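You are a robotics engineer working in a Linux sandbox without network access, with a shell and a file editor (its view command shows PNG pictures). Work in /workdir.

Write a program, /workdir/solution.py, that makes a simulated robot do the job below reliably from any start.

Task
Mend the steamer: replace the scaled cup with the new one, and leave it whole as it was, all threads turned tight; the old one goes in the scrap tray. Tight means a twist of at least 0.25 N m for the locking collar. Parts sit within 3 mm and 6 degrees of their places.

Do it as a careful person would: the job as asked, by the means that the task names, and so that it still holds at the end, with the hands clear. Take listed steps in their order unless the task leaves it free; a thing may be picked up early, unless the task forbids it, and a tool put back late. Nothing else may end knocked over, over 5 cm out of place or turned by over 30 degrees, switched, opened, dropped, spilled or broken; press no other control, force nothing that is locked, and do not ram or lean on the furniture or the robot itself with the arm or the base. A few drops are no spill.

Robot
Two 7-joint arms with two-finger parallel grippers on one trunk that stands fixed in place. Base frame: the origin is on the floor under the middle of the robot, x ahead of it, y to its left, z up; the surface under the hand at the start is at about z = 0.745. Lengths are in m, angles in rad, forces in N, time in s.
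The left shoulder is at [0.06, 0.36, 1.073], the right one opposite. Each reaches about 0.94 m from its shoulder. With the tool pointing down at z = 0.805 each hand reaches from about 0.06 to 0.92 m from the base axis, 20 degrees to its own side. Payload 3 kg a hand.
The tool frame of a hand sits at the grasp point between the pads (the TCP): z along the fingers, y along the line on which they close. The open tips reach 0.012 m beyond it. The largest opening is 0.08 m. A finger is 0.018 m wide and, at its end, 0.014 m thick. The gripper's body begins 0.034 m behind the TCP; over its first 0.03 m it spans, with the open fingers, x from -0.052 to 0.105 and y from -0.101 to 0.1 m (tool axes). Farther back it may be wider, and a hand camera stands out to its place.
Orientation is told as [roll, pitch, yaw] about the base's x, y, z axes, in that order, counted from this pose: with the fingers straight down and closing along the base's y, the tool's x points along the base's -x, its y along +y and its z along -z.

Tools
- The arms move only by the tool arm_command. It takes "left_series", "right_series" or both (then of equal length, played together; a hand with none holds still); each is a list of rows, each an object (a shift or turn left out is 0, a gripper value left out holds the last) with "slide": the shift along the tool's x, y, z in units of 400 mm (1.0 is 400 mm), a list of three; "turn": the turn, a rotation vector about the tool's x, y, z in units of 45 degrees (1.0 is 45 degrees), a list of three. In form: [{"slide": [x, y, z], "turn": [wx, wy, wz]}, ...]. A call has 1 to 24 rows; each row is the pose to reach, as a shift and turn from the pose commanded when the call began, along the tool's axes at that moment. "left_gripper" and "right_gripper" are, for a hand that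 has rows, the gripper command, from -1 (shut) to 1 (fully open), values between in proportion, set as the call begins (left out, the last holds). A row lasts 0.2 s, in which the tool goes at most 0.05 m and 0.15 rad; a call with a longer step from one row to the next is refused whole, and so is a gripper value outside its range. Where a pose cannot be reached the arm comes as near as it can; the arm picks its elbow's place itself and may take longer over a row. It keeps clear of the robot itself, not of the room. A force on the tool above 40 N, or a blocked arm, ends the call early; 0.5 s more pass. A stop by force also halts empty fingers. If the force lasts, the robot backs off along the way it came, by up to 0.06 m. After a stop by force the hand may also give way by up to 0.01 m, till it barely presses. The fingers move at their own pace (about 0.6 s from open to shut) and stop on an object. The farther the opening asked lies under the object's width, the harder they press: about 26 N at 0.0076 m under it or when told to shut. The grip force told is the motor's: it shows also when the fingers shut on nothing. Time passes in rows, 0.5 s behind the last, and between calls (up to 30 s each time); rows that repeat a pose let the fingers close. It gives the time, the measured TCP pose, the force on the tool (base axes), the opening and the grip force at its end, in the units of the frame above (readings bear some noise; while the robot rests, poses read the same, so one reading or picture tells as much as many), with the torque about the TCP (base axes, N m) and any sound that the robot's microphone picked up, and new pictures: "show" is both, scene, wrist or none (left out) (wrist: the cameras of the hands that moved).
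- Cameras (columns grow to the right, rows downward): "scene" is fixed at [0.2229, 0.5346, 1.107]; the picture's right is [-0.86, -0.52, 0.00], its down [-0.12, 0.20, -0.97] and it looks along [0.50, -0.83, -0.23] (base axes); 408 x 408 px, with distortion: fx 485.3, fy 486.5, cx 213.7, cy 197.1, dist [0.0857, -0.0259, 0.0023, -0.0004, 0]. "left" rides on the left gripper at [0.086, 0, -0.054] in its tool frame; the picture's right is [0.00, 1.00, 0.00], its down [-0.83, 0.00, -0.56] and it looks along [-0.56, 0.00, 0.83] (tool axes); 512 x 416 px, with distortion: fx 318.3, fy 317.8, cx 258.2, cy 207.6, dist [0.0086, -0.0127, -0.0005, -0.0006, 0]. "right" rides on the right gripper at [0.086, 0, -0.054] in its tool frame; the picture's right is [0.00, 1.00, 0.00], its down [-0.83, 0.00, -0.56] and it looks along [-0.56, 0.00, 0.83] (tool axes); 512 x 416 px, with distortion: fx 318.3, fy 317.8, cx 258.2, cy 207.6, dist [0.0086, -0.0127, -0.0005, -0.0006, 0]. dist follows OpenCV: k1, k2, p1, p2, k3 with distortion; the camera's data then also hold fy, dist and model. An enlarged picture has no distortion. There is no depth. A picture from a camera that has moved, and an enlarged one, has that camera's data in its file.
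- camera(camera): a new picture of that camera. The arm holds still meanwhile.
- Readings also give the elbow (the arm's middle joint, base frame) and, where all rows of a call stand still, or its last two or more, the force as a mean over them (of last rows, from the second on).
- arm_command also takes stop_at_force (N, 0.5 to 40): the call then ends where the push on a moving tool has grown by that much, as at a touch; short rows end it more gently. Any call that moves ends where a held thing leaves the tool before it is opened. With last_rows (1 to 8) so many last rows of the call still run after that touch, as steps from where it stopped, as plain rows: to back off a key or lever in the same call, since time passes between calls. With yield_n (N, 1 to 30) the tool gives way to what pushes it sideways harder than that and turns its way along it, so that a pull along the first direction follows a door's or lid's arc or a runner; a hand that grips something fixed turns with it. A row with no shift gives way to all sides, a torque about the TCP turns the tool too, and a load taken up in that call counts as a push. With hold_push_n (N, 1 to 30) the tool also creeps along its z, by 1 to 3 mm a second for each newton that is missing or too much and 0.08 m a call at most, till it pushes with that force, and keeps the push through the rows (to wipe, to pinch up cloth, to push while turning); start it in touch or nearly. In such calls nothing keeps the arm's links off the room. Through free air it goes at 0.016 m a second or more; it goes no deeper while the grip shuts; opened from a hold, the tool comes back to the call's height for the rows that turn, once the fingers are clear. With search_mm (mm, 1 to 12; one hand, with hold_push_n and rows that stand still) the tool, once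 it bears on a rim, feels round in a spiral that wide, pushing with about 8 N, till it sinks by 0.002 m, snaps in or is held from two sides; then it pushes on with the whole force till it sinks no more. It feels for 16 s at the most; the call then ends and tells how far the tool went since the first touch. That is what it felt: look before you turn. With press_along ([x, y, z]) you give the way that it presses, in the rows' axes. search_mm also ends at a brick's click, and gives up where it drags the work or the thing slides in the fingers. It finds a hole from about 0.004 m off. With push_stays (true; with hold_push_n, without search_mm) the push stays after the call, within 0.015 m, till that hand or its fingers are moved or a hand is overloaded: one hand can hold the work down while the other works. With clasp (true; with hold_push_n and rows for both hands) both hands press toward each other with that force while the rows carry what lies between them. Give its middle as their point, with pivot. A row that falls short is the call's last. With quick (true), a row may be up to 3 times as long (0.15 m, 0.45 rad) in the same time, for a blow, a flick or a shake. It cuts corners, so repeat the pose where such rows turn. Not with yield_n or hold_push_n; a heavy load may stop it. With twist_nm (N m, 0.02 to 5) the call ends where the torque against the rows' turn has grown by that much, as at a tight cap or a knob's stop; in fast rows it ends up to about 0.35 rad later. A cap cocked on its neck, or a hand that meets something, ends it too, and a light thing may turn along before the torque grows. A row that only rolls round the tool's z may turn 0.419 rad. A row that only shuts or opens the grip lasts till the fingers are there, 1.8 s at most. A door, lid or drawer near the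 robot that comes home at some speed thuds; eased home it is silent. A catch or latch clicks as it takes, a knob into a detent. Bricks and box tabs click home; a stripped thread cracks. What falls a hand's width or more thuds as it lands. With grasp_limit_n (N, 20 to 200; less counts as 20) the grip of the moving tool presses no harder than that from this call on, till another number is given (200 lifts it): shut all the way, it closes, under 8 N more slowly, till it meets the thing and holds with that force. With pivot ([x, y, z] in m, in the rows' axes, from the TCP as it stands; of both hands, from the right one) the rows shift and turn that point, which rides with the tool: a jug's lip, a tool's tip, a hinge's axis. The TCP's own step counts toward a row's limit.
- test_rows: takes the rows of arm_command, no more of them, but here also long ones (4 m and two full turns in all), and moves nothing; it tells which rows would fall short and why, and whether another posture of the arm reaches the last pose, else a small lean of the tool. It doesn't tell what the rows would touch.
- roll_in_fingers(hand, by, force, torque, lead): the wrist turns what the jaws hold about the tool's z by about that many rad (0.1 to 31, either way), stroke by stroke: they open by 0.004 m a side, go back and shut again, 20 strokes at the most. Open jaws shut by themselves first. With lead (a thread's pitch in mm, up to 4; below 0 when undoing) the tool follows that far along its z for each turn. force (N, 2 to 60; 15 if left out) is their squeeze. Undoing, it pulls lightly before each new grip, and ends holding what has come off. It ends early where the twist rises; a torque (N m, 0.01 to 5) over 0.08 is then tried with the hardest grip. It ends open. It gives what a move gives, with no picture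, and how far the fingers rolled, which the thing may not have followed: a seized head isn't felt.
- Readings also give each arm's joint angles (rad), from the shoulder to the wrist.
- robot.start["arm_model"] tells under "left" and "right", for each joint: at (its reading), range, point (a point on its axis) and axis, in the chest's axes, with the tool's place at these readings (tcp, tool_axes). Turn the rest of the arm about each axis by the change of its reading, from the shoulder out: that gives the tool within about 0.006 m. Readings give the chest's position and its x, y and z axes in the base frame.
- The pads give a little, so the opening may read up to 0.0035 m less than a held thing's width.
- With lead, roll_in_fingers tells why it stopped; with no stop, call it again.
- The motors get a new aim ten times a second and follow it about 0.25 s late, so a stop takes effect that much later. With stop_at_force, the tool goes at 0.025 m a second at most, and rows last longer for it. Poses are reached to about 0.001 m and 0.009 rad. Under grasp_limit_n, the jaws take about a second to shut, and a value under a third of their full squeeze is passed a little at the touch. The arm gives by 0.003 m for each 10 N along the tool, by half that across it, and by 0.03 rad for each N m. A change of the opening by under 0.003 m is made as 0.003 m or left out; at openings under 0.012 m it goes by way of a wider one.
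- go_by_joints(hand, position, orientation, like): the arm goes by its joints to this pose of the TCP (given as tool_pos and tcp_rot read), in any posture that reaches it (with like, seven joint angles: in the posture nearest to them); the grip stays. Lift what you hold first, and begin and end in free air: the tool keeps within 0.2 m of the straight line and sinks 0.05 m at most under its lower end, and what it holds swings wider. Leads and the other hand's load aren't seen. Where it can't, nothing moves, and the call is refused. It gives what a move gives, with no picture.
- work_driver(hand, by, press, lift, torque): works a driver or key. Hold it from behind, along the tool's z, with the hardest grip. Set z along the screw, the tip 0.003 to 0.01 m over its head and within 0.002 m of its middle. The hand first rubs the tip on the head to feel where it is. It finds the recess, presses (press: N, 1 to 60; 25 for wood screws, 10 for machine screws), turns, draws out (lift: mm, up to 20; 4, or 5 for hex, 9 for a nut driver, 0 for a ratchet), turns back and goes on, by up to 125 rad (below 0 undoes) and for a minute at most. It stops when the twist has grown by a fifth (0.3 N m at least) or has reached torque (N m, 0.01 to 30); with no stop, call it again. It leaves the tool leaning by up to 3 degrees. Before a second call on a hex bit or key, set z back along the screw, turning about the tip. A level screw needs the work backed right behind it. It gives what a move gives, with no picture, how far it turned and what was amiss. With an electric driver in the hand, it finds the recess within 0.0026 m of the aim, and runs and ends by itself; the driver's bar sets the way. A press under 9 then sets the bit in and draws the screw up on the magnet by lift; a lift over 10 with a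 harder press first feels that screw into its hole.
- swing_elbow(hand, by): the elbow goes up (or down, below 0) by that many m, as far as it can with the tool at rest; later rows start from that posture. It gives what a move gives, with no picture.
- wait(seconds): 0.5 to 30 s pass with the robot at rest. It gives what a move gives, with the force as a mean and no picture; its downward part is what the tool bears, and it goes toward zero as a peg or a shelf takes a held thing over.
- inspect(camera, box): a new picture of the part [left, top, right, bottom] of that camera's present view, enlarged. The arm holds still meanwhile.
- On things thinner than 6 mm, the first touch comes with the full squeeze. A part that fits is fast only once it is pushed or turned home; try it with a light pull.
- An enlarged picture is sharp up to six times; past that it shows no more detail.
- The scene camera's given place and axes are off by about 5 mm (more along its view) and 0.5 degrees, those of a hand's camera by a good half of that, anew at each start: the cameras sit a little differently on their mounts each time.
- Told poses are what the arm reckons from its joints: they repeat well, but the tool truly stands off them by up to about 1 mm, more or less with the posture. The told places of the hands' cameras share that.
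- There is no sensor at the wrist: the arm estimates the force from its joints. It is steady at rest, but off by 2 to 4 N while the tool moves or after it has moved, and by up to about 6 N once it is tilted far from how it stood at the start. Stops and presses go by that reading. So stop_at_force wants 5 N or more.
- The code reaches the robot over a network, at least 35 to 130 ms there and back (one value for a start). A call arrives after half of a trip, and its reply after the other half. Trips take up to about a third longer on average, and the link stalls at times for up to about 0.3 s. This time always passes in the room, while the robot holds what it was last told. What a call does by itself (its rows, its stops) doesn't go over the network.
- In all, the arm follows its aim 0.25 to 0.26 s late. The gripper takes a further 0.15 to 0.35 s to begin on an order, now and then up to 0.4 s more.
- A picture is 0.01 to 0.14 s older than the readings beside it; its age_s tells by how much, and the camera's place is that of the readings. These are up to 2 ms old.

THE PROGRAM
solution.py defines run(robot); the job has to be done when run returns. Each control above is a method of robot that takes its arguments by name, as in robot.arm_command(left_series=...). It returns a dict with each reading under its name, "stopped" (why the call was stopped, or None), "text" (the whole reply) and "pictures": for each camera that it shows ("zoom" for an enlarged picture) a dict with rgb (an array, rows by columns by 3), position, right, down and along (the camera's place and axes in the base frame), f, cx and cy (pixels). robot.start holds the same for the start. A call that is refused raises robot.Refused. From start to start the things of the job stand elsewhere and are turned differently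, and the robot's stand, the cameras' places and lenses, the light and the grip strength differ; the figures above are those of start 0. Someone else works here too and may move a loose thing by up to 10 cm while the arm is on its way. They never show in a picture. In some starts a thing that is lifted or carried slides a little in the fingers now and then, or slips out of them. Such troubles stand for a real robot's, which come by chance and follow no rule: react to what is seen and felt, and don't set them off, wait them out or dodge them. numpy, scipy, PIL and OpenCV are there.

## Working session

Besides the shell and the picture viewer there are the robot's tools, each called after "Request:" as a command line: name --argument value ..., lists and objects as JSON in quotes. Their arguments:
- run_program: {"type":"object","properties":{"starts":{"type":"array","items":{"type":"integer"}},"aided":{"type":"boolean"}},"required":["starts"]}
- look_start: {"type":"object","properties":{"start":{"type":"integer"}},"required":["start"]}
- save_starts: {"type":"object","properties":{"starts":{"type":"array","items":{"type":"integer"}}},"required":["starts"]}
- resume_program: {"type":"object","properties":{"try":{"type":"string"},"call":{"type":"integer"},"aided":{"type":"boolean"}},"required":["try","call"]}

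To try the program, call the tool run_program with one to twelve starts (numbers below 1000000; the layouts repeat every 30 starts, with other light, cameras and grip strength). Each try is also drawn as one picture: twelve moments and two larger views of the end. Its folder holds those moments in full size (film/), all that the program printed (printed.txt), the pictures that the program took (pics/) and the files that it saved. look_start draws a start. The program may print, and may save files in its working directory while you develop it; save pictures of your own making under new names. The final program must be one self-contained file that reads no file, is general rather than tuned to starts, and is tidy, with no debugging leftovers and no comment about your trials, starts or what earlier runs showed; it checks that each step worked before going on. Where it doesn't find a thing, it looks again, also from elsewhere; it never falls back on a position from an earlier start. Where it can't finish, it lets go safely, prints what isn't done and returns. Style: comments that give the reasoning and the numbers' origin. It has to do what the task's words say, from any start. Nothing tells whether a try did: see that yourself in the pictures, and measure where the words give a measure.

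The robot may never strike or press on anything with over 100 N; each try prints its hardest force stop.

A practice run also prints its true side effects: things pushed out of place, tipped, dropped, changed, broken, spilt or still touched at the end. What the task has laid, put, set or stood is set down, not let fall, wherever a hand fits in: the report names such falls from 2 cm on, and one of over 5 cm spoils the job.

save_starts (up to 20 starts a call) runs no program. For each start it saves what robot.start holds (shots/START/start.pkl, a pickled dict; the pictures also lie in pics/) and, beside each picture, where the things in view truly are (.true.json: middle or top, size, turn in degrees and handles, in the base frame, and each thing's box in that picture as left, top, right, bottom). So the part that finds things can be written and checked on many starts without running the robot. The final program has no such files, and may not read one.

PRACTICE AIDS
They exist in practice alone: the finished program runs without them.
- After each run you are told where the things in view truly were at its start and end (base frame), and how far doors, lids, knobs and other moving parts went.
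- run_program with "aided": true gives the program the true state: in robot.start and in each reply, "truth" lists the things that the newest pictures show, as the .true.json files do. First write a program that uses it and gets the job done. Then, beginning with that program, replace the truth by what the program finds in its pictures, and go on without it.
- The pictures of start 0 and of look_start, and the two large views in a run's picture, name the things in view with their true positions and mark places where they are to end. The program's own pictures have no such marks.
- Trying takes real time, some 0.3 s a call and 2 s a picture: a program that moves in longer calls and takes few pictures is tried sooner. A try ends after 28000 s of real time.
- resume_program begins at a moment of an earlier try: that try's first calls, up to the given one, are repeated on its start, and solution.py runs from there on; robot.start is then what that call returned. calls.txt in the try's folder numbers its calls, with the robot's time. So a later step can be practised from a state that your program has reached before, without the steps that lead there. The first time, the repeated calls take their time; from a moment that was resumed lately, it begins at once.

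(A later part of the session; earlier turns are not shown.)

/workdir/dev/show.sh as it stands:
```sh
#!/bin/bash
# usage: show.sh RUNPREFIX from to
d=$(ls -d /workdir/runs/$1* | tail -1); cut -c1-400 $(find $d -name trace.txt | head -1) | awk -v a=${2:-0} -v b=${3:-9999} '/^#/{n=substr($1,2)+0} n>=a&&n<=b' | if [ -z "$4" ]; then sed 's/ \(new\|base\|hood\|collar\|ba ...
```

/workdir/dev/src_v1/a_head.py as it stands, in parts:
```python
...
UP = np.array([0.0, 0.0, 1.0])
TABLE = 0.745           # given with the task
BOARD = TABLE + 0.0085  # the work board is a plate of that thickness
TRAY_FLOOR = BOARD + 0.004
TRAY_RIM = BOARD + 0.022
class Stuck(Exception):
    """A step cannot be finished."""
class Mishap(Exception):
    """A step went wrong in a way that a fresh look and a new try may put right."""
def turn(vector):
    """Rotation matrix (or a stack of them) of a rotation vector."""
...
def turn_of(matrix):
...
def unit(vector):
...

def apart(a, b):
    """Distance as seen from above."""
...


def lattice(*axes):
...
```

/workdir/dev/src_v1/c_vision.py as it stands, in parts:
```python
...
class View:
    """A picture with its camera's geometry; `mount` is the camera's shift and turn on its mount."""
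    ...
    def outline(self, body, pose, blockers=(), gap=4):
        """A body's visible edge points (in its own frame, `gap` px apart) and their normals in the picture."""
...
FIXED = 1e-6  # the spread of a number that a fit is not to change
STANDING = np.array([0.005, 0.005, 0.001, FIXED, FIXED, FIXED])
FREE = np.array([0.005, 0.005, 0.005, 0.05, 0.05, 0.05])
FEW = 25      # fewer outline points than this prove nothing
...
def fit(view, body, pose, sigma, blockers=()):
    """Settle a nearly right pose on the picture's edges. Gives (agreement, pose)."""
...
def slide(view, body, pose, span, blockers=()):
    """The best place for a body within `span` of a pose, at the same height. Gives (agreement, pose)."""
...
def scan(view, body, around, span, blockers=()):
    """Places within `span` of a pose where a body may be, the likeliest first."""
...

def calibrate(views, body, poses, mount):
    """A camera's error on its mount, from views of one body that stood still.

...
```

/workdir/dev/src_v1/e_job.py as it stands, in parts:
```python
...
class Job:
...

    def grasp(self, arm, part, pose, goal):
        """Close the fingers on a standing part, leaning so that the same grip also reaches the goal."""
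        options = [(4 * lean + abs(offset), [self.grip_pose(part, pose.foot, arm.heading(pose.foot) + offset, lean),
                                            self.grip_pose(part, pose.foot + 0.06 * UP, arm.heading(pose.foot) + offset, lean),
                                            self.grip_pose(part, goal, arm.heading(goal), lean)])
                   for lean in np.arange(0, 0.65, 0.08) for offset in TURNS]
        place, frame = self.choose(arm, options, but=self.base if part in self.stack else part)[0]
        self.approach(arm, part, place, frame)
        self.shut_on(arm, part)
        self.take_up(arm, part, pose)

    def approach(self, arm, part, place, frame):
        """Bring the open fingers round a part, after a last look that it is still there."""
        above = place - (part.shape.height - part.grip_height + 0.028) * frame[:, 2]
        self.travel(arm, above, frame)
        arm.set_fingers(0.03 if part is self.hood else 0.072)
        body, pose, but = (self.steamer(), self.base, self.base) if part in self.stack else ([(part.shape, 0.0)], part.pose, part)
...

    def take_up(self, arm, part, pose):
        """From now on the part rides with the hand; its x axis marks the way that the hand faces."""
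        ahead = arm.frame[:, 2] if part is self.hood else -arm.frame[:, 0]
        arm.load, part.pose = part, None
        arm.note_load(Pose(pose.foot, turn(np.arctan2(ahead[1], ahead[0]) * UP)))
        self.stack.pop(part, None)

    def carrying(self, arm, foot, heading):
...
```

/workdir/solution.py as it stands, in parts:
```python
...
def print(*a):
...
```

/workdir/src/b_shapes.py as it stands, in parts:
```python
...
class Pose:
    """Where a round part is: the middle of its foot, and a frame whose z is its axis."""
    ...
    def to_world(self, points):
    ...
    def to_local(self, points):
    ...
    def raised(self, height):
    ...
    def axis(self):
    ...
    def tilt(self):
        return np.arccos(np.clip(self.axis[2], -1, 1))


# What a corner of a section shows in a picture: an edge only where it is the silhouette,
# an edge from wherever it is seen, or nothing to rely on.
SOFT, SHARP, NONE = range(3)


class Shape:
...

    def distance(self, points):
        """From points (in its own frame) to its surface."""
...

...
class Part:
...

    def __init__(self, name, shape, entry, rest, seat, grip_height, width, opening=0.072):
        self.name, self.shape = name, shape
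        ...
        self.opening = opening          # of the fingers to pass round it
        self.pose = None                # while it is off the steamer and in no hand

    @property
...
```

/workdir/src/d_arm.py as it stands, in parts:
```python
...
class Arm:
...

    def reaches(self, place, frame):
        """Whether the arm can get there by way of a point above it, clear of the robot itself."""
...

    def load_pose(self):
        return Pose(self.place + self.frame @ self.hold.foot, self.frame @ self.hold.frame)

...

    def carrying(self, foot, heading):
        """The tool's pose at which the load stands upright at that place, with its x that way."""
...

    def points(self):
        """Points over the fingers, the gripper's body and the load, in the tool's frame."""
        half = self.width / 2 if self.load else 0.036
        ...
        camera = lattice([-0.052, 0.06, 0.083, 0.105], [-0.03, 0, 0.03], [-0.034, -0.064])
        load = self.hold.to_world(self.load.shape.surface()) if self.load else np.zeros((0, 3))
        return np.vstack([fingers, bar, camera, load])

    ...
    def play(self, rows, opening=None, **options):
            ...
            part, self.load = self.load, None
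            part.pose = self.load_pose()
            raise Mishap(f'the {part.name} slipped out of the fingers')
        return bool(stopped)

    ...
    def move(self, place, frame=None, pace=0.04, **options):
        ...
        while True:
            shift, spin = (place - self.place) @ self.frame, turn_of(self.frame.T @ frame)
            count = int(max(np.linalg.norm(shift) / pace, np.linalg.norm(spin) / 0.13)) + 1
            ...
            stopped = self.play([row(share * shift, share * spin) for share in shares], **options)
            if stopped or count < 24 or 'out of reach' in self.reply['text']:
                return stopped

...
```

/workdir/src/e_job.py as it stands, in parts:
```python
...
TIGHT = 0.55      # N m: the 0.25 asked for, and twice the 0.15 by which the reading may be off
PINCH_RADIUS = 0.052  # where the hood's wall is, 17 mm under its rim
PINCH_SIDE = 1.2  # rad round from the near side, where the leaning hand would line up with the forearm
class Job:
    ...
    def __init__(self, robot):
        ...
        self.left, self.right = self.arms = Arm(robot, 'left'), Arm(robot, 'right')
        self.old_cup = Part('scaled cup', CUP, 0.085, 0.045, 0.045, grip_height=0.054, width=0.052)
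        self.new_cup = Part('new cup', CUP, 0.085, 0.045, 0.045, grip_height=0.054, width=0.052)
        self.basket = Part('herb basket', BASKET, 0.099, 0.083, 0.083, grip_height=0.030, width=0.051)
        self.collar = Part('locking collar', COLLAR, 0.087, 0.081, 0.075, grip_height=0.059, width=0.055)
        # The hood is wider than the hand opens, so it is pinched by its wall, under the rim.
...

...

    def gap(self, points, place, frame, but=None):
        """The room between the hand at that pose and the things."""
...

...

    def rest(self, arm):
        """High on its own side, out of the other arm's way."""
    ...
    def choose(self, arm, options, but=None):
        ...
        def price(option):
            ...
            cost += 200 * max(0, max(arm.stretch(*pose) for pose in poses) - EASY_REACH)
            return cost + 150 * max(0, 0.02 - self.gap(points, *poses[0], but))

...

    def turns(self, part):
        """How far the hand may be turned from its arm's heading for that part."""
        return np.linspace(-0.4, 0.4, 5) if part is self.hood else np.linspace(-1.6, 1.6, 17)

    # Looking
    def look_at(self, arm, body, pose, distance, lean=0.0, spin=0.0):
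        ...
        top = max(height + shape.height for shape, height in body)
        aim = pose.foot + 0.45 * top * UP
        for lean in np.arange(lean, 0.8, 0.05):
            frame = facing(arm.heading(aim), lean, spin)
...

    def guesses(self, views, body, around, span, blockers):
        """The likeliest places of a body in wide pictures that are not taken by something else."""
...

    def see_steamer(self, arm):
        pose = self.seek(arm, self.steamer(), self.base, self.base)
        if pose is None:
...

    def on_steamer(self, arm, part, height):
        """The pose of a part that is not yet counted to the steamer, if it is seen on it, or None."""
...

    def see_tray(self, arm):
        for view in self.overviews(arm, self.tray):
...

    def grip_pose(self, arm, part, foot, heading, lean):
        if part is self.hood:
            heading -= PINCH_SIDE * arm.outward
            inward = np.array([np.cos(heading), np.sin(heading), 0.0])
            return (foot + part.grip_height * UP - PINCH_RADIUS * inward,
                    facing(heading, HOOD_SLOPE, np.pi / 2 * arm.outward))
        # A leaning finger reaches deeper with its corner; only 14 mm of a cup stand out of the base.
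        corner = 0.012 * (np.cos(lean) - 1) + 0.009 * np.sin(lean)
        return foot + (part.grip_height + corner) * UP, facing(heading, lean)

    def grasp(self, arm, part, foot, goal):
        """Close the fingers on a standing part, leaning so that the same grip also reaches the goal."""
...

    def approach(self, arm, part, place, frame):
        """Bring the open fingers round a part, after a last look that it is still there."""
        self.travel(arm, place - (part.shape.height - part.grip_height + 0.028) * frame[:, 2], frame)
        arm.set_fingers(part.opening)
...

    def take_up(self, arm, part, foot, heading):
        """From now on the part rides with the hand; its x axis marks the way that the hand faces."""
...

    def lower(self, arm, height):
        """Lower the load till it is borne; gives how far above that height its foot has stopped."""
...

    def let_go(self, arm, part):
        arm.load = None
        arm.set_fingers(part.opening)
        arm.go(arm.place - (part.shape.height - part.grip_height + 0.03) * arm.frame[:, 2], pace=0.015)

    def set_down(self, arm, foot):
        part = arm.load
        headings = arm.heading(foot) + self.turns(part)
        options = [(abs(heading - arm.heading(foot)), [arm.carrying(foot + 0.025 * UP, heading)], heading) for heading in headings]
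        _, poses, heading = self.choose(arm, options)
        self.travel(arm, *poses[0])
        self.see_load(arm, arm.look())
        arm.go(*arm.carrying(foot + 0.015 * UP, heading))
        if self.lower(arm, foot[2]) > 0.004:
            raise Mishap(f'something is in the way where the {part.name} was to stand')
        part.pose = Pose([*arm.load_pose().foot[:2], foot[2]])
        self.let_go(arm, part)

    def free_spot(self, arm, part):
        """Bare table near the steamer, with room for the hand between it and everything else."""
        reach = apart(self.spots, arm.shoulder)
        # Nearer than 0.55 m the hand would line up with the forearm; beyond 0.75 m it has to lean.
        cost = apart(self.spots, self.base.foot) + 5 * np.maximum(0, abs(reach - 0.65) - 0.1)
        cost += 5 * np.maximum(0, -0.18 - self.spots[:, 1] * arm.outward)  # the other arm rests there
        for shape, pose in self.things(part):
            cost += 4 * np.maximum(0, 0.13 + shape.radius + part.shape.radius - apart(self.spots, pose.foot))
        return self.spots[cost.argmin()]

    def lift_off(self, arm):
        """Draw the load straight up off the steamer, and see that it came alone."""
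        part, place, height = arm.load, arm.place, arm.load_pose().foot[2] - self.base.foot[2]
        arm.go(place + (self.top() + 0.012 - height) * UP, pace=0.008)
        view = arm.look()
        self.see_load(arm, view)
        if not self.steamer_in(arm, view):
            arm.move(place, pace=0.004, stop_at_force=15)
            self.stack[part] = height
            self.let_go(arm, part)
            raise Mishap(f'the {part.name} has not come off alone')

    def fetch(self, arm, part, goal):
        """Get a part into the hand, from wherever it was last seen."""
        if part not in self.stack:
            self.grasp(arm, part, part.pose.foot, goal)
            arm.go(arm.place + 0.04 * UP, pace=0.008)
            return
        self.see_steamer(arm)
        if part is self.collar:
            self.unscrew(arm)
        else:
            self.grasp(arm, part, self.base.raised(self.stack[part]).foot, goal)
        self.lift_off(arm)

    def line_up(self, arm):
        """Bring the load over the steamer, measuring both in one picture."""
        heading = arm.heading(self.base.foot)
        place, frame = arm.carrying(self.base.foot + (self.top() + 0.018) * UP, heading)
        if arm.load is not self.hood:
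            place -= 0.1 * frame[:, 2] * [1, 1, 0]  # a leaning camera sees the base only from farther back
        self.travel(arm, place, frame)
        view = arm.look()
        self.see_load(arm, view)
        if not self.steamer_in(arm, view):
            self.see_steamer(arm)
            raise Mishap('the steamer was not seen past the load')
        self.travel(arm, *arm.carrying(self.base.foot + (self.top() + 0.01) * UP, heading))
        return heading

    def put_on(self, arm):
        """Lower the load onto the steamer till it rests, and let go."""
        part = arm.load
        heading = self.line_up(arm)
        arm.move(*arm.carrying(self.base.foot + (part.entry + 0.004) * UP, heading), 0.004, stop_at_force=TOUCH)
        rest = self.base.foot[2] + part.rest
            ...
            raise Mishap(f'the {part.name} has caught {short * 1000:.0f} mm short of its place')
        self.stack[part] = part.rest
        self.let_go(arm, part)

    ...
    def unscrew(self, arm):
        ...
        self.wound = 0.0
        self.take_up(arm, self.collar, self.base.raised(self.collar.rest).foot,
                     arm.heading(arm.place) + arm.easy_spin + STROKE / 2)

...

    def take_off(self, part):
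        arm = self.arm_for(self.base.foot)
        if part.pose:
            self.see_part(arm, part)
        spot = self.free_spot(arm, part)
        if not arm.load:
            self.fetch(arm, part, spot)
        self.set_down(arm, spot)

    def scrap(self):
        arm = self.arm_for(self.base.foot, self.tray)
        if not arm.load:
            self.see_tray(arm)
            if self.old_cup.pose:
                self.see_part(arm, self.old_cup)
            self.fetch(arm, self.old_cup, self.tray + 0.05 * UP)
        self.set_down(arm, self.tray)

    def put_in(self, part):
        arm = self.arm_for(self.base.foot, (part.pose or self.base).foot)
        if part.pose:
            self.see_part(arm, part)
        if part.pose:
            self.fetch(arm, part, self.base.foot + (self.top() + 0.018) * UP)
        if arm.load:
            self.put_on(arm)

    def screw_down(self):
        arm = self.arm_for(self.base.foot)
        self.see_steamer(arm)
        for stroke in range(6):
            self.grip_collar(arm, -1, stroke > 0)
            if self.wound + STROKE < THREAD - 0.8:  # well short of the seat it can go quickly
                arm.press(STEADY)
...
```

```bash
cd /workdir; dev/show.sh 031_start15 109 140 t | sed 's/ new=[^y]*y[-0-9]*//; s/ basket=.*sca=/ sca=/; s/ collar=.*sca=/ sca=/' | cut -c1-230; ls runs/031_start15/pics | sed -n 30,60p | grep png
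```

```text
#109 174.2 r approach<grasp<fetch [0.7622 -0.0905 0.8523] [0.01 0.00 0.36] F [-1 0 0] Tz 0.25 w 0.0718 el -0.27 q[0.2 0.9 0.2 1.3 -0.2 1.0 0.1] 
#110 176.1 r set_fingers<shut_on<grasp [0.7620 -0.0901 0.8529] [0.00 0.00 0.36] F [-1 1 0] Tz 0.10 w 0.051 el -0.27 q[0.3 0.9 0.2 1.3 -0.2 1.0 0.1] 
#111 178.3 r go<lift_off<fetch [0.7618 -0.0902 0.9049] [0.00 0.00 0.36] F [0 1 -2] Tz -0.04 w 0.051 el -0.28 q[0.2 0.8 0.2 1.2 -0.1 1.1 0.1] 
#112 pic right lift_off<fetch<scrap sca=[0.761 -0.089 0.878]y-91 base=[0.761 -0.089 0.796]y-90 tray=[0.675 -0.365 0.765]y-90
       find_held 0.72 [0.7624 -0.0903 0.8500] tilt 0.0  shift [-0.7 0.4 0.6]
       fit 0.89 [0.7623 -0.0908 0.7533]
#114 180.4 r go<hop<travel [0.7225 -0.2149 0.8855] [-0.00 0.00 0.19] F [-1 0 -0] Tz 0.13 w 0.0286 el -0.32 q[0.1 0.6 0.1 1.7 -0.1 0.8 0.1] stopped in row 5 (right hand): the held thing left the tool; the commanded pose i
MISHAP the scaled cup slipped out of the fingers
#115 182.0 l back_off<run<run [0.3409 0.3797 1.1434] [0.00 -0.00 -0.00] F [0 1 -1] Tz -0.06 w 0.0799 el 0.38 q[0.1 -0.9 -0.1 2.6 -0.1 1.4 0.0] 
#116 183.2 r set_fingers<back_off<run [0.7226 -0.2147 0.8855] [-0.00 0.00 0.19] F [-1 -1 -0] Tz 0.15 w 0.03 el -0.32 q[0.1 0.6 0.1 1.7 -0.1 0.8 0.1] 
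#117 185.0 r back_off<run<run [0.7221 -0.2150 0.9261] [-0.00 0.00 0.19] F [-1 -0 -0] Tz -0.13 w 0.03 el -0.33 q[0.1 0.6 0.1 1.7 -0.1 0.9 0.1] 
#118 187.3 r go<hop<travel [0.5564 -0.3639 1.1188] [-0.00 0.00 0.00] F [-1 0 0] Tz 0.04 w 0.03 el -0.36 q[-0.1 -0.2 0.0 2.2 0.0 1.2 -0.0] 
#119 pic right overviews<see_tray<scrap sca=[0.725 -0.186 0.780]90y-16 tray=[0.675 -0.365 0.765]y
       find_tray [ 0.67625 -0.365    0.7575 ]
#120 189.9 r go<hop<travel [0.7204 -0.2154 0.8931] [0.00 0.00 0.22] F [-2 -2 1] Tz 0.15 w 0.03 el -0.32 q[0.1 0.6 0.1 1.7 -0.1 0.9 0.1] 
#121 190.9 r go<hop<travel [0.7210 -0.2160 0.8875] [0.00 -0.00 0.21] F [-2 -1 2] Tz 0.20 w 0.03 el -0.32 q[0.1 0.6 0.1 1.7 -0.1 0.8 0.1] 
#122 pic right look_at<close_look<seek sca=[0.725 -0.186 0.780]90y-16 base=[0.761 -0.089 0.796]y-90 tray=[0.675 -0.365 0.765]y-90
       fit 0.17 [0.7132 -0.1992 0.7536]
       fit 0.17 [0.7174 -0.1954 0.7451]
#123 193.2 r go<hop<travel [0.6026 -0.2140 1.1196] [0.00 -0.01 0.00] F [-2 1 1] Tz 0.10 w 0.03 el -0.34 q[0.1 0.0 0.1 1.9 -0.0 1.2 0.3] 
#124 pic right overviews<guesses<seek sca=[0.725 -0.186 0.780]90y-16 base=[0.761 -0.089 0.796]y-9
#125 197.3 r go<hop<travel [0.9010 -0.3564 0.8792] [-0.00 -0.29 0.01] F [-2 1 1] Tz 0.12 w 0.03 el -0.36 q[-0.0 1.1 0.1 1.0 -0.1 0.8 0.0] 
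#126 198.6 r go<hop<travel [0.9025 -0.3553 0.8823] [-0.00 -0.29 0.01] F [-2 0 0] Tz 0.11 w 0.03 el -0.36 q[-0.0 1.1 0.1 1.0 -0.1 0.8 0.0] 
#127 pic right look_at<close_look<seek collar=[0.378 0.180 0.781]y-57 hood=[0.527 -0.028 0.789]y-73 tray=[0.675 -0.365 0.765]y-90 base=[0.761 -0.089 0.796]y-90
       fit 0.29 [0.9519 -0.3549 0.7534]
       fit 0.25 [0.9587 -0.3551 0.7448]
#128 200.8 r go<hop<travel [0.7071 -0.1832 0.8863] [0.00 -0.01 0.26] F [-1 -1 -0] Tz 0.13 w 0.03 el -0.31 q[0.1 0.6 0.1 1.7 -0.1 0.8 0.1] 
#129 pic right look_at<close_look<seek sca=[0.725 -0.186 0.780]90y-16 base=[0.761 -0.089 0.796]y-90 tray=[0.675 -0.365 0.765]y-90
       fit 0.31 [0.7123 -0.1839 0.7535]
       fit 0.23 [0.7164 -0.1811 0.7452]
#130 203.3 r go<hop<travel [0.5745 -0.0642 1.1202] [-0.01 0.01 -0.29] F [-1 -2 0] Tz 0.07 w 0.03 el -0.31 q[0.4 0.1 0.2 1.8 -0.0 1.2 0.8] 
#131 pic right overviews<guesses<seek sca=[0.725 -0.186 0.780]90y-16 base=[0.761 -0.089 0.796]y-9
#132 206.2 r go<hop<travel [0.7390 -0.0566 0.8870] [0.00 -0.00 0.42] F [-2 -0 2] Tz 0.14 w 0.03 el -0.27 q[0.3 0.8 0.2 1.3 -0.2 1.0 0.1] 
#133 pic right look_at<close_look<seek sca=[0.725 -0.186 0.780]90y-16 base=[0.761 -0.089 0.796]y-90 tray=[0.675 -0.365 0.765]y-90
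       fit 0.38 [0.7364 -0.0635 0.7535]
       fit 0.50 [0.7428 -0.0596 0.7450]
#135 207.7 r go<hop<travel [0.7421 -0.0593 0.8266] [0.00 -0.00 0.41] F [-0 -2 1] Tz 0.16 w 0.03 el -0.26 q[0.3 0.9 0.2 1.3 -0.2 0.9 0.1] 
#136 209.4 r set_fingers<approach<grasp [0.7422 -0.0593 0.8268] [0.00 -0.01 0.41] F [-0 -1 1] Tz 0.15 w 0.0724 el -0.26 q[0.3 0.9 0.2 1.3 -0.2 0.9 0.1] 
#137 pic right approach<grasp<fetch sca=[0.725 -0.186 0.780]90y-16 base=[0.761 -0.089 0.796]y-90 tray=[0.675 -0.365 0.765]y-90
       fit 0.26 [0.7434 -0.0594 0.7450]
MISHAP the scaled cup is no longer where it was
#138 211.2 l back_off<run<run [0.3411 0.3797 1.1435] [0.00 -0.00 -0.00] F [1 1 -1] Tz 0.00 w 0.0799 el 0.38 q[0.1 -0.9 -0.1 2.6 -0.1 1.4 0.0] 
#139 211.9 r set_fingers<back_off<run [0.7422 -0.0593 0.8268] [0.00 -0.01 0.41] F [-0 -1 1] Tz 0.17 w 0.0724 el -0.26 q[0.3 0.9 0.2 1.3 -0.2 0.9 0.1] 
#140 213.7 r back_off<run<run [0.7429 -0.0593 0.8673] [0.00 -0.01 0.41] F [1 -1 -0] Tz -0.20 w 0.0724 el -0.26 q[0.3 0.9 0.2 1.3 -0.2 1.0 0.1] 
041_right.png
048_right.png
052_right.png
091_right.png
097_right.png
104_right.png
108_right.png
113_right.png
118_right.png
125_right.png
127_right.png
131_right.png
136_right.png
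144_right.png
147_right.png
149_right.png
```

View /workdir/runs/031_start15/film.png

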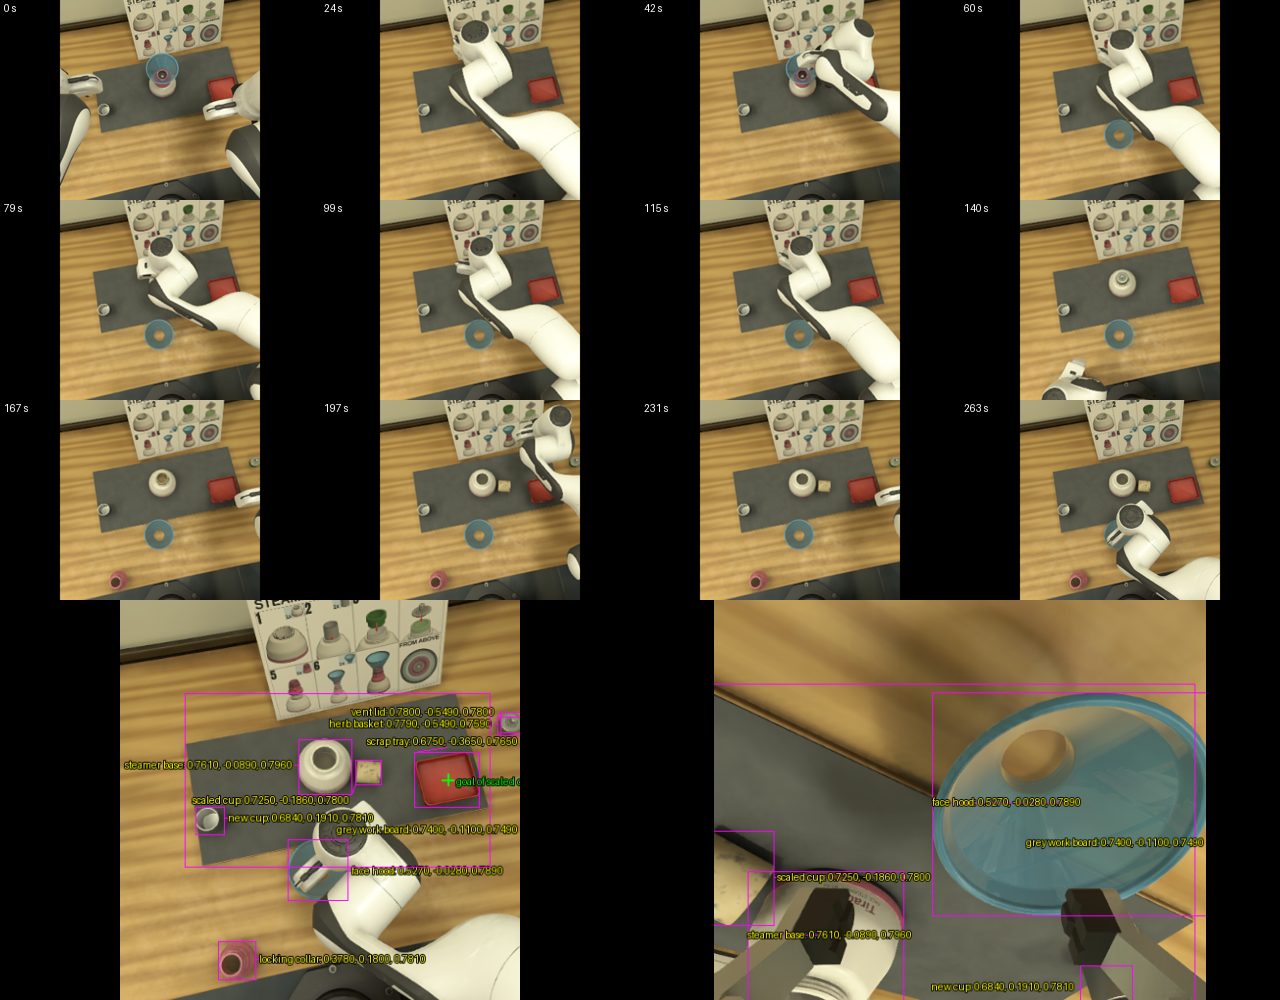

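```bash
cd /workdir; rm -rf dev/src_v2; cp -r src dev/src_v2; python3 - <<'E'
def sub(s,a,b,n=1):
    assert s.count(a)>=1,a
    return s.replace(a,b) if n==0 else s.replace(a,b,n)
def between(s,a,b,new):
    i=s.index(a); j=s.index(b,i) if b else len(s)
    return s[:i]+new+s[j:]

p='src/a_head.py'; s=open(p).read()
s=sub(s,'''def apart(a, b):''','''def wrap(angle):
    return (angle + np.pi) % (2 * np.pi) - np.pi


def apart(a, b):''')
open(p,'w').write(s)

p='src/b_shapes.py'; s=open(p).read()
s=sub(s,'''        return np.arccos(np.clip(self.axis[2], -1, 1))
''','''        return np.arccos(np.clip(self.axis[2], -1, 1))

    @property
    def heading(self):
        """The way that its x axis points if it stands, or its top if it lies."""
        return np.arctan2(-self.frame[0, 1], self.frame[1, 1])
''')
s=sub(s,'''    def distance(self, points):''','''    def middle(self, pose):
        return pose.to_world(self.height / 2 * UP)

    def resting(self, spot, heading=0.0, tilt=0.0):
        """Its pose with its middle over a spot of a level surface, tipped by `tilt` toward `heading`."""
        frame = turn(heading * UP) @ turn([0, tilt, 0])
        lift = (self.section @ [np.sin(tilt), -np.cos(tilt)]).max()
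        return Pose(spot + lift * UP - self.height / 2 * frame[:, 2] * [1, 1, 0], frame)

    def distance(self, points):''')
s=sub(s,"width, opening=0.072):","width, opening=0.072, tilts=(0.0,)):")
s=sub(s,'''        self.pose = None                # while it is off the steamer and in no hand
''','''        self.tilts = tilts              # at which it may come to rest after a fall
        self.pose = None                # while it is off the steamer and in no hand
        self.fallen = False             # and not yet seen standing again
''')
open(p,'w').write(s)

p='src/c_vision.py'; s=open(p).read()
s=sub(s,'''FREE = np''','''LYING = np.array([0.005, 0.005, 0.001, FIXED, FIXED, 0.1])
FREE = np''')
s=sub(s,'''def calibrate(views''','''def likeliest(view, body, starts, sigma, blockers):
    """The best of the fits from several starts. Gives (agreement, pose).

    Best is the one that explains the most edge beyond chance (0.3): by agreement alone a cup
    would do as well upside down, which only leaves out the edge of its mouth.
    """
    hits = [fit(view, body, start, sigma, blockers) for start in starts]
    return max(hits, key=lambda hit: (hit[0] - 0.3) * len(view.outline(body, hit[1], blockers)[0]))


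def attitudes(shape, spot, tilts):
    """The poses in which a shape may rest on a spot; a fit takes up the 0.2 rad between them."""
    return [shape.resting(spot, heading, tilt) for tilt in tilts
            for heading in (np.arange(16) * np.pi / 8 if 0 < tilt < np.pi else [0.0])]


def calibrate(views''')
open(p,'w').write(s)

p='src/d_arm.py'; s=open(p).read()
s=between(s,"    def reaches(self","    def load_pose",'''    def twist(self, place, frame):
        """About how far the last joint stands from the middle of its range at that pose."""
        _, _, z, w = Rotation.from_matrix(frame @ DOWN.T).as_quat()
        return wrap(2 * np.arctan2(z, w) - self.heading(place) - self.easy_spin)

    def swing(self, place, frame):
        """The turn to that pose, the way round that the last joint allows: (angle, axes at a share of it)."""
        first = self.frame
        yaw = self.twist(place, frame) + self.heading(place) - self.twist(self.place, first) - self.heading(self.place)
        tip = turn_of(turn(-yaw * UP) @ frame @ first.T)
        return np.linalg.norm(tip + yaw * UP), lambda share: turn(share * yaw * UP) @ turn(share * tip) @ first

    def row_to(self, place, frame):
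        return row((place - self.place) @ self.frame, turn_of(self.frame.T @ frame))

    def reaches(self, place, frame):
        """Whether the arm can get there by way of a point above it, clear of the robot itself."""
        above = place + 0.05 * UP
        poses = ((self.place + above) / 2, self.swing(place, frame)[1](0.5)), (above, frame), (place, frame)
        rows = [self.row_to(*pose) for pose in poses]
        return 'fall short' not in self.robot.test_rows(**{f'{self.side}_series': rows})['text']

''')
s=between(s,"    def carrying(self","    def points(",'''    def carrying(self, pose):
        """The tool's place and axes at which the load has that pose."""
        frame = pose.frame @ self.hold.frame.T
        return pose.foot - frame @ self.hold.foot, frame

''')
s=sub(s,'''        load = self.hold.to_world(''','''        wrist = [[0.06 * np.cos(angle), 0.06 * np.sin(angle), z]
                 for angle in np.arange(8) * np.pi / 4 for z in (-0.1, -0.15, -0.2, -0.25)]
        load = self.hold.to_world(''')
s=sub(s,"[fingers, bar, camera, load]","[fingers, bar, camera, wrist, load]")
s=sub(s,"the gripper's body and the load","the gripper's body, the wrist and the load")
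s=sub(s,"            part.pose = self.load_pose()\n","            part.pose, part.fallen = self.load_pose(), True\n")
s=between(s,"            shift, spin = (place","            if stopped or count",'''            angle, axes = self.swing(place, frame)
            count = int(max(np.linalg.norm(place - self.place) / pace, angle / 0.125)) + 1
            shares = np.minimum(np.arange(1, min(count + 1, 24) + 1) / count, 1)  # the last row settles
            rows = [self.row_to(self.place + share * (place - self.place), axes(share)) for share in shares]
            stopped = self.play(rows, **options)
''')
open(p,'w').write(s)

p='src/e_job.py'; s=open(p).read()
s=sub(s,"PINCH_RADIUS =","LOW = BOARD + 0.015  # parts are carried so low that one which slips stays upright\nPINCH_RADIUS =")
s=between(s,"        self.old_cup = Part(","        self.basket = Part",'''        self.old_cup, self.new_cup = (Part(name, CUP, 0.085, 0.045, 0.045, grip_height=0.054, width=0.052,
                                           tilts=(0.0, np.pi / 2, np.pi)) for name in ('scaled cup', 'new cup'))
''')
s=sub(s,"grip_height=0.059, width=0.055)","grip_height=0.059, width=0.055,\n                           tilts=(0.0, np.pi / 2 + 0.21))")
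s=between(s,"    def gap(self","    def rest(self",'''    def gaps(self, points, place, frame, but=None):
        """The room between the hand at that pose and each thing."""
        points = Pose(place, frame).to_world(points)
        return np.array([shape.distance(pose.to_local(points)).min() if apart(place, pose.foot) < 0.38 else 1.0
                         for shape, pose in self.things(but)] + [1.0])

    # Getting about

    def travel(self, arm, place, frame):
        """Up, across and down, no higher than it takes to pass everything by 25 mm."""
        points, start, first = arm.points(), arm.place, arm.frame
        angle, axes = arm.swing(place, frame)

        def clearances(place, frame):
            return np.r_[self.gaps(points, place, frame), place[2] + (points @ frame[2]).min() - BOARD]

        room = np.minimum(0.028, np.minimum(clearances(start, first), clearances(place, frame))) - 0.003
        shares = np.linspace(0, 1, int(np.linalg.norm(place - start) / 0.02 + angle / 0.15) + 2)
        for height in np.arange(min(start[2], place[2]), 1.2, 0.005):
            a, b = np.r_[start[:2], max(start[2], height)], np.r_[place[:2], max(place[2], height)]
            if all((clearances(a + share * (b - a), axes(share)) > room).all() for share in shares):
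                break
        pace = 0.025 if arm.load else 0.045
        if a[2] > start[2]:
            arm.go(a, first, pace)
        if b[2] > place[2]:
            arm.go(b, frame, pace)
            arm.tuck_elbow()
        arm.go(place, frame, pace)
        arm.tuck_elbow()

    def pass_low(self, arm, far):
        """Take the load low beside the steamer on the way to or from a place, so it is high for least long."""
        way = (far - self.base.foot) * [1, 1, 0]
        points = arm.points()
        for distance in np.arange(0.11, np.linalg.norm(way) - 0.04, 0.01):
            spot = np.r_[(self.base.foot + distance * unit(way))[:2], LOW]
            pose = arm.carrying(arm.load.shape.resting(spot, arm.heading(spot)))
            if self.gaps(points, *pose).min() > 0.018 and arm.stretch(*pose) < EASY_REACH:
                return self.travel(arm, *pose)

''')
s=sub(s,'''            return cost + 150 * max(0, 0.02 - self.gap(points, *poses[0], but))''','''            cost += 10 * max(0, abs(arm.twist(*poses[0])) - 2.4)
            return cost + 150 * max(0, 0.02 - self.gaps(points, *poses[0], but).min())''')
s=sub(s,'''    def turns(self, part):
        """How far the hand may be turned from its arm's heading for that part."""
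        return np.linspace(-0.4, 0.4, 5) if part is self.hood else np.linspace(-1.6, 1.6, 17)
''','''    def turns(self, part):
        """How far the hand may be turned from its arm's heading for that part."""
        return np.linspace(-0.4, 0.4, 5) if part is self.hood else np.linspace(-1.6, 1.6, 17)
''')
s=sub(s,'''        aim = pose.foot + 0.45 * top * UP
''','''        aim = pose.to_world(0.45 * top * UP)
''')
s=between(s,"    def guesses(self","    def see_steamer(",'''    def guesses(self, arm, body, tilts, around, but):
        """The likeliest poses of a body in wide pictures, where nothing else is known to stand."""
        shape, blockers = body[0][0], self.blockers(arm, but)
        for view in self.overviews(arm, around):
            hits = [hit for start in attitudes(shape, np.r_[around[:2], BOARD], tilts)
                    for hit in scan(view, body, start, 0.2, blockers)[:3]]
            taken = [(other.middle(pose), 0.75 * (shape.radius + other.radius)) for other, pose in blockers]
            for score, pose in sorted(hits, key=lambda hit: -hit[0]):
                if score < 0.35 or len(taken) > len(blockers) + 1:
                    break
                if all(apart(shape.middle(pose), middle) > room for middle, room in taken):
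                    taken.append((shape.middle(pose), 0.03))
                    yield pose

    def close_look(self, arm, body, tilts, guess, but):
        """The exact pose of a body if it rests within 20 mm of the guess, or None."""
        shape, blockers = body[0][0], self.blockers(arm, but)
        middle = shape.middle(guess)
        # Only a look along a lying part tells its mouth from its foot.
        spin = wrap(2 * (guess.heading - arm.heading(middle))) / 2 if 1 < guess.tilt < 2 else 0.0
        view = self.look_at(arm, body, guess, 0.16 + shape.radius, spin=spin)
        levels = [TRAY_FLOOR] if self.tray is not None and apart(middle, self.tray) < 0.05 else [BOARD, TABLE]
        starts = [slide(view, body, start, 0.02, blockers)[1]
                  for level in levels for start in attitudes(shape, np.r_[middle[:2], level], tilts)]
        score, pose = likeliest(view, body, starts, LYING, blockers)
        return pose if score > SURE else None

    def seek(self, arm, body, tilts, last, but):
        """Look where a body was last; if it is gone, look round for it."""
        pose = self.close_look(arm, body, tilts, last, but)
        if pose is None:
            for guess in self.guesses(arm, body, tilts, last.foot, but):
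                pose = self.close_look(arm, body, tilts, guess, but)
                if pose:
                    break
        if pose and 1 < pose.tilt < 2:
            pose = self.close_look(arm, body, tilts, pose, but)
        return pose

''')
s=sub(s,"pose = self.seek(arm, self.steamer(), self.base, self.base)","pose = self.seek(arm, self.steamer(), (0.0,), self.base, self.base)")
s=between(s,"    def on_steamer(self","    def see_tray(",'''    def on_steamer(self, arm, part):
        """The pose of a part that has fallen on the steamer, at rest or cocked, or None."""
        view = self.look_at(arm, self.steamer() + [(part.shape, part.entry)], self.base, 0.22)
        blockers = self.blockers(arm, part)
        starts = [self.base.raised(height) for height in np.arange(part.rest, part.entry + 0.003, 0.003)]
        for tilt, heading, height in lattice([0.15, 0.35], np.arange(8) * np.pi / 4, part.entry + np.array([-0.004, 0.002])):
            cocked = Pose(self.base.raised(height).foot, turn(heading * UP) @ turn([0, tilt, 0]))
            starts.append(slide(view, part.body, cocked, 0.018, blockers)[1])
        score, pose = likeliest(view, part.body, starts, FREE, blockers)
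        print('! on_steamer', part.name, round(score, 2), (self.base.raised(part.rest).to_local(pose.foot) * 1000).round(1), np.degrees(pose.tilt).round(1))
        return pose if score > SURE else None

    def see_part(self, arm, part):
        """Find a part that is in no hand. One that got away over the steamer may be on it again."""
        if part.fallen and apart(part.pose.foot, self.base.foot) < 0.07:
            pose = self.on_steamer(arm, part)
            if pose and np.linalg.norm(pose.foot - self.base.raised(part.rest).foot) < 0.003 and pose.tilt < 0.06:
                self.stack[part], part.pose, part.fallen = part.rest, None, False
                return
            if pose:
                part.pose = pose
                return
        if part.pose.foot[2] > BOARD + part.shape.height or part.fallen and part.pose.tilt < 0.6:
            part.pose = Pose([*part.pose.foot[:2], BOARD])
        pose = self.seek(arm, part.body, part.tilts if part.fallen else (0.0,), part.pose, part)
        if pose is None:
            raise Mishap(f'the {part.name} is not to be found')
        part.pose, part.fallen = pose, pose.tilt > 1
        if part.fallen: print('! fallen', part.name, part.shape.middle(pose).round(3), np.degrees([pose.tilt, pose.heading]).round())

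''')
s=between(s,"    def grasp(self","    def approach(",'''    def grasp(self, arm, part, pose, goal):
        """Close the fingers on a standing part, leaning so that the same grip also reaches the goal."""
        heading = arm.heading(pose.foot)
        cocked = turn(np.cross(UP, pose.axis) / np.sinc(pose.tilt / np.pi))
        options = []
        for lean, offset in lattice(np.arange(0, 0.65, 0.08), self.turns(part)):
            place, frame = self.grip_pose(arm, part, heading + offset, lean)
            there = self.grip_pose(arm, part, arm.heading(goal), lean)
            poses = [(pose.foot + cocked @ place + rise * UP, cocked @ frame) for rise in (0.0, 0.06)]
            options.append((4 * lean + abs(offset), poses + [(goal + there[0], there[1])], heading + offset))
        _, poses, heading = self.choose(arm, options, but=self.base if part in self.stack else part)
        self.approach(arm, part, *poses[0])
        self.shut_on(arm, part)
        self.take_up(arm, part, Pose(pose.foot, cocked @ turn(heading * UP)))

''')
s=sub(s,"def grip_pose(self, arm, part, foot, heading, lean):\n",'def grip_pose(self, arm, part, heading, lean):\n        """The tool\'s place, from the foot of an upright part, and its axes."""\n')
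s=sub(s,"            return (foot + part.grip_height * UP - PINCH_RADIUS * inward,\n                    facing(heading, HOOD_SLOPE, np.pi / 2 * arm.outward))","            return part.grip_height * UP - PINCH_RADIUS * inward, facing(heading, HOOD_SLOPE, np.pi / 2 * arm.outward)")
s=sub(s,"return foot + (part.grip_height + corner) * UP","return (part.grip_height + corner) * UP")
s=sub(s,"self.travel(arm, place - (part.shape.height - part.grip_height + 0.028) * frame[:, 2], frame)","self.travel(arm, self.before(part, place, frame), frame)")
s=sub(s,'''    def approach(self''','''    def before(self, part, place, frame):
        """Where the TCP is, backed off along the fingers, when their tips clear the part by 15 mm."""
        pose = self.base.raised(self.stack[part]) if part in self.stack else part.pose
        points = (pose.to_world(part.shape.surface()) - place) @ frame
        return place + (points[abs(points[:, 0]) < 0.025, 2].min() - 0.027) * frame[:, 2] if part is not self.hood \\
            else place - 0.046 * frame[:, 2]

    def approach(self''')
s=between(s,"    def take_up(self","    def lower(",'''    def take_up(self, arm, part, pose):
        """From now on the part rides with the hand; the pose's heading marks the way that the hand faces."""
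        arm.load, part.pose = part, None
        arm.note_load(pose)
        self.stack.pop(part, None)

''')
s=between(s,"    def let_go(self","    def free_spot(",'''    def let_go(self, arm, part):
        arm.load = None
        arm.set_fingers(part.opening)
        arm.go(self.before(part, arm.place, arm.frame), pace=0.015)

    def set_down(self, arm, spot, tilt=0.0, turns=None):
        """Stand the load on a spot (or lay it there), turned from the arm's heading by one of `turns`."""
        part = arm.load
        low = np.r_[spot[:2], max(LOW, spot[2] + 0.015) if spot[2] < TRAY_FLOOR else TRAY_RIM + 0.008]
        options = [(abs(offset), [arm.carrying(part.shape.resting(low, arm.heading(spot) + offset, tilt))], offset)
                   for offset in (self.turns(part) if turns is None else turns)]
        _, poses, offset = self.choose(arm, options)
        self.travel(arm, *poses[0])
        self.see_load(arm, arm.look())
        heading = arm.heading(spot) + offset
        arm.go(*arm.carrying(part.shape.resting(spot + 0.012 * UP, heading, tilt)), 0.005)
        pose = part.shape.resting(spot, heading, tilt)
        if self.lower(arm, pose.foot[2]) > 0.004:
            raise Mishap(f'something is in the way where the {part.name} was to stand')
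        part.pose, part.fallen = pose, tilt > 0
        self.let_go(arm, part)

    def stand_up(self, arm, part):
        """Turn a fallen part one step toward upright, or else take it to where there is room for that.

        The hand takes it leaning sideways with the camera low, and sets it down leaning the other
        way. The leans are those at which the gripper's body just clears the table at both ends.
        """
        pose, middle = part.pose, part.shape.middle(part.pose)
        step = int(np.argmin(abs(np.array(part.tilts) - pose.tilt)))
        lying = part.tilts[step] < np.pi
        options = []
        for heading in [pose.heading] if lying else arm.heading(middle) + np.arange(12) * np.pi / 6:
            held = Pose(pose.foot, turn(heading * UP) @ turn([0, part.tilts[step], 0]))
            end = held.to_world((part.grip_height - 0.01 if lying else 0.01) * UP)
            if 1.0 < abs(wrap(heading - arm.heading(middle))) < 2.2:
                options.append((0, [(end, facing(heading + np.pi, 0.45 if lying else 0.62))], held, step - 1))
            for lean in (0.0, 0.15, 0.3):
                tip = facing(arm.heading(middle), lean) @ facing(arm.heading(middle)).T
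                for spin in (0, np.pi):
                    options.append((1 + 4 * lean, [(middle if lying else end, tip @ facing(heading + spin))], held, step))
                    if lying and part.shape is CUP:  # by its ends, at the top of its rim
                        options.append((1.5 + 4 * lean, [(middle + 0.021 * UP, tip @ facing(heading + spin + np.pi / 2))], held, step))
        _, poses, held, step = self.choose(arm, options, but=part)
        self.approach(arm, part, *poses[0])
        self.shut_on(arm, part)
        spot = self.free_spot(arm, part)
        self.take_up(arm, part, held)
        arm.go(arm.place + 0.025 * UP, pace=0.008)
        self.set_down(arm, spot, part.tilts[step], np.pi / 2 * np.array([0.8, 1, 1.2, -0.8, -1, -1.2]))

    def find_upright(self, arm, part):
        for _ in range(5):
            self.see_part(arm, part)
            if not part.pose or part.pose.tilt < 1:
                return
            self.stand_up(arm, part)
        raise Stuck(f'the {part.name} cannot be stood up')

''')
s=between(s,"    def fetch(self","    def put_on(",'''    def fetch(self, arm, part, goal):
        """Get a part into the hand, from wherever it was last seen."""
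        if part in self.stack:
            self.see_steamer(arm)
        pose = part.pose or self.base.raised(self.stack[part])
        if part is self.collar and part in self.stack:
            self.unscrew(arm)
        else:
            self.grasp(arm, part, pose, goal)
        if apart(pose.foot, self.base.foot) < 0.05:
            self.lift_off(arm)
        else:
            arm.go(arm.place + max(LOW - pose.foot[2], 0.02) * UP, pace=0.005)

    def over_steamer(self, arm, height):
        """The tool's pose with the load upright on the steamer's axis."""
        return arm.carrying(arm.load.shape.resting(self.base.foot + height * UP, arm.heading(self.base.foot)))

    def line_up(self, arm):
        """Bring the load over the steamer, measuring both in one picture."""
        self.pass_low(arm, arm.load_pose().foot)
        place, frame = self.over_steamer(arm, self.top() + 0.016)
        if arm.load is not self.hood:
            place -= 0.1 * frame[:, 2] * [1, 1, 0]  # a leaning camera sees the base only from farther back
        self.travel(arm, place, frame)
        view = arm.look()
        self.see_load(arm, view)
        if not self.steamer_in(arm, view):
            self.see_steamer(arm)
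            raise Mishap('the steamer was not seen past the load')
        self.travel(arm, *self.over_steamer(arm, self.top() + 0.01))

''')
s=sub(s,'''        heading = self.line_up(arm)
        arm.move(*arm.carrying(self.base.foot + (part.entry + 0.004) * UP, heading), 0.004, stop_at_force=TOUCH)''','''        self.line_up(arm)
        arm.move(*self.over_steamer(arm, part.entry + 0.004), 0.004, stop_at_force=TOUCH)''')
s=sub(s,'''        self.stack[part] = part.rest
        self.let_go(arm, part)''','''        self.stack[part], part.fallen = part.rest, False
        self.let_go(arm, part)''')
s=sub(s,'''        self.take_up(arm, self.collar, self.base.raised(self.collar.rest).foot,
                     arm.heading(arm.place) + arm.easy_spin + STROKE / 2)''','''        heading = arm.heading(arm.place) + arm.easy_spin + STROKE / 2
        self.take_up(arm, self.collar, COLLAR.resting(self.base.raised(self.collar.rest).foot, heading))''')
s=between(s,"    def take_off(self","    def screw_down(",'''    def take_off(self, part):
        arm = self.arm_for(self.base.foot)
        if part.pose:
            self.find_upright(arm, part)
        spot = self.free_spot(arm, part)
        if not arm.load:
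            self.fetch(arm, part, spot)
        self.carry_away(arm, spot)

    def carry_away(self, arm, spot):
        if apart(arm.place, self.base.foot) < 0.08:
            self.pass_low(arm, spot)
        self.set_down(arm, spot)

    def scrap(self):
        arm = self.arm_for(self.base.foot, self.tray)
        if not arm.load:
            self.see_tray(arm)
            if self.old_cup.pose:
                self.find_upright(arm, self.old_cup)
            self.fetch(arm, self.old_cup, self.tray + 0.05 * UP)
        self.carry_away(arm, self.tray)

    def put_in(self, part):
        arm = self.arm_for(self.base.foot, (part.pose or self.base).foot)
        if part.pose:
            self.find_upright(arm, part)
        if part.pose:
            self.fetch(arm, part, self.base.foot + (self.top() + 0.018) * UP)
        if arm.load:
            self.put_on(arm)

''')
open(p,'w').write(s)
E
dev/build.sh; cat > dev/t3.py <<'E'
import sys,json,time,numpy as np,cv2
sys.path.insert(0,'/workdir')
import solution as S
def load(f):
    j=json.load(open(f+'.json')); p={k:(np.array(v) if isinstance(v,list) else v) for k,v in j.items()}
    p['rgb']=cv2.imread(f+'.png')[...,::-1].copy(); return p
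if __name__=='__main__':
    d='/workdir/runs/031_start15/pics/'
    print(list(load(d+'144_right').keys()))
    base=S.Pose([0.761,-0.089,S.BOARD]); bl=[(S.BASE,base)]
    for n in ('144','147','149','154','156'):
        try: v=S.View(load(d+n+'_right'),np.zeros(6))
        except Exception as e: print(n,e); continue
        t=time.time()
        hits=[h for st in S.attitudes(S.CUP,np.array([0.7225,-0.215,S.BOARD]),(0,np.pi/2,np.pi)) for h in S.scan(v,[(S.CUP,0.)],st,0.2 if v.eye[2]>1.1 else 0.04,bl)[:3]]
        hits.sort(key=lambda h:-h[0])
        print(n,v.eye.round(2),'%.1fs'%(time.time()-t))
        for sc,p in hits[:6]:
            f=S.fit(v,[(S.CUP,0.)],p,S.LYING,bl)
            print('   %.2f'%sc,S.CUP.middle(p).round(3),np.degrees([p.tilt,p.heading]).round(),'-> %.2f'%f[0],S.CUP.middle(f[1]).round(3),np.degrees(f[1].heading).round(),len(v.outline([(S.CUP,0.)],f[1],bl)[0]))
E
python3 dev/t3.py
```

```text
['position', 'right', 'down', 'along', 'f', 'cx', 'cy', 'fy', 'dist', 'model', 'age_s', 'rgb']
144 [ 0.47 -0.36  1.17] 3.7s
   0.83 [ 0.722 -0.191  0.78 ] [90. 68.] -> 0.90 [ 0.726 -0.189  0.779] 73.0 52
   0.70 [ 0.727 -0.191  0.78 ] [  90. -113.] -> 0.81 [ 0.726 -0.19   0.779] -107.0 96
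   0.66 [ 0.725 -0.191  0.78 ] [90. 90.] -> 0.92 [ 0.727 -0.189  0.779] 77.0 52
   0.59 [ 0.822 -0.035  0.78 ] [  90. -113.] -> 0.00 [ 0.822 -0.035  0.78 ] -113.0 17
   0.52 [ 0.722 -0.195  0.78 ] [90. 68.] -> 0.90 [ 0.726 -0.19   0.779] 73.0 52
   0.51 [ 0.714 -0.188  0.78 ] [ 0. -0.] -> 0.46 [ 0.714 -0.188  0.78 ] -0.0 96
147 [ 0.64 -0.23  0.94] 3.0s
   0.58 [ 0.726 -0.189  0.78 ] [90. 68.] -> 0.90 [ 0.727 -0.189  0.778] 74.0 126
   0.48 [ 0.726 -0.188  0.78 ] [  90. -113.] -> 0.76 [ 0.727 -0.189  0.778] -108.0 211
   0.32 [ 0.727 -0.189  0.78 ] [90. 90.] -> 0.45 [ 0.726 -0.189  0.779] 84.0 126
   0.30 [ 0.738 -0.181  0.78 ] [90. -0.] -> 0.27 [ 0.738 -0.181  0.78 ] 0.0 123
   0.29 [ 0.721 -0.187  0.78 ] [180.  -0.] -> 0.28 [ 0.721 -0.188  0.78 ] 0.0 140
   0.29 [ 0.716 -0.186  0.78 ] [ 0. -0.] -> 0.27 [ 0.717 -0.186  0.781] 0.0 203
149 [ 0.52 -0.21  1.17] 3.5s
   0.77 [ 0.726 -0.189  0.78 ] [90. 68.] -> 0.88 [ 0.726 -0.189  0.779] 73.0 57
   0.66 [ 0.731 -0.073  0.78 ] [ 90. 135.] -> 0.60 [ 0.731 -0.073  0.779] 134.0 40
   0.57 [ 0.726 -0.189  0.78 ] [  90. -113.] -> 0.74 [ 0.726 -0.189  0.779] -107.0 106
   0.55 [ 0.935 -0.182  0.78 ] [ 90. -90.] -> 0.35 [ 0.934 -0.182  0.78 ] -89.0 88
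   0.53 [ 0.771 -0.128  0.78 ] [ 0. -0.] -> 0.65 [ 0.769 -0.13   0.78 ] 0.0 40
   0.50 [ 0.738 -0.064  0.78 ] [ 0. -0.] -> 0.60 [ 0.735 -0.066  0.78 ] 0.0 26
154 [Errno 2] No such file or directory: '/workdir/runs/031_start15/pics/154_right.json'
156 [Errno 2] No such file or directory: '/workdir/runs/031_start15/pics/156_right.json'
```

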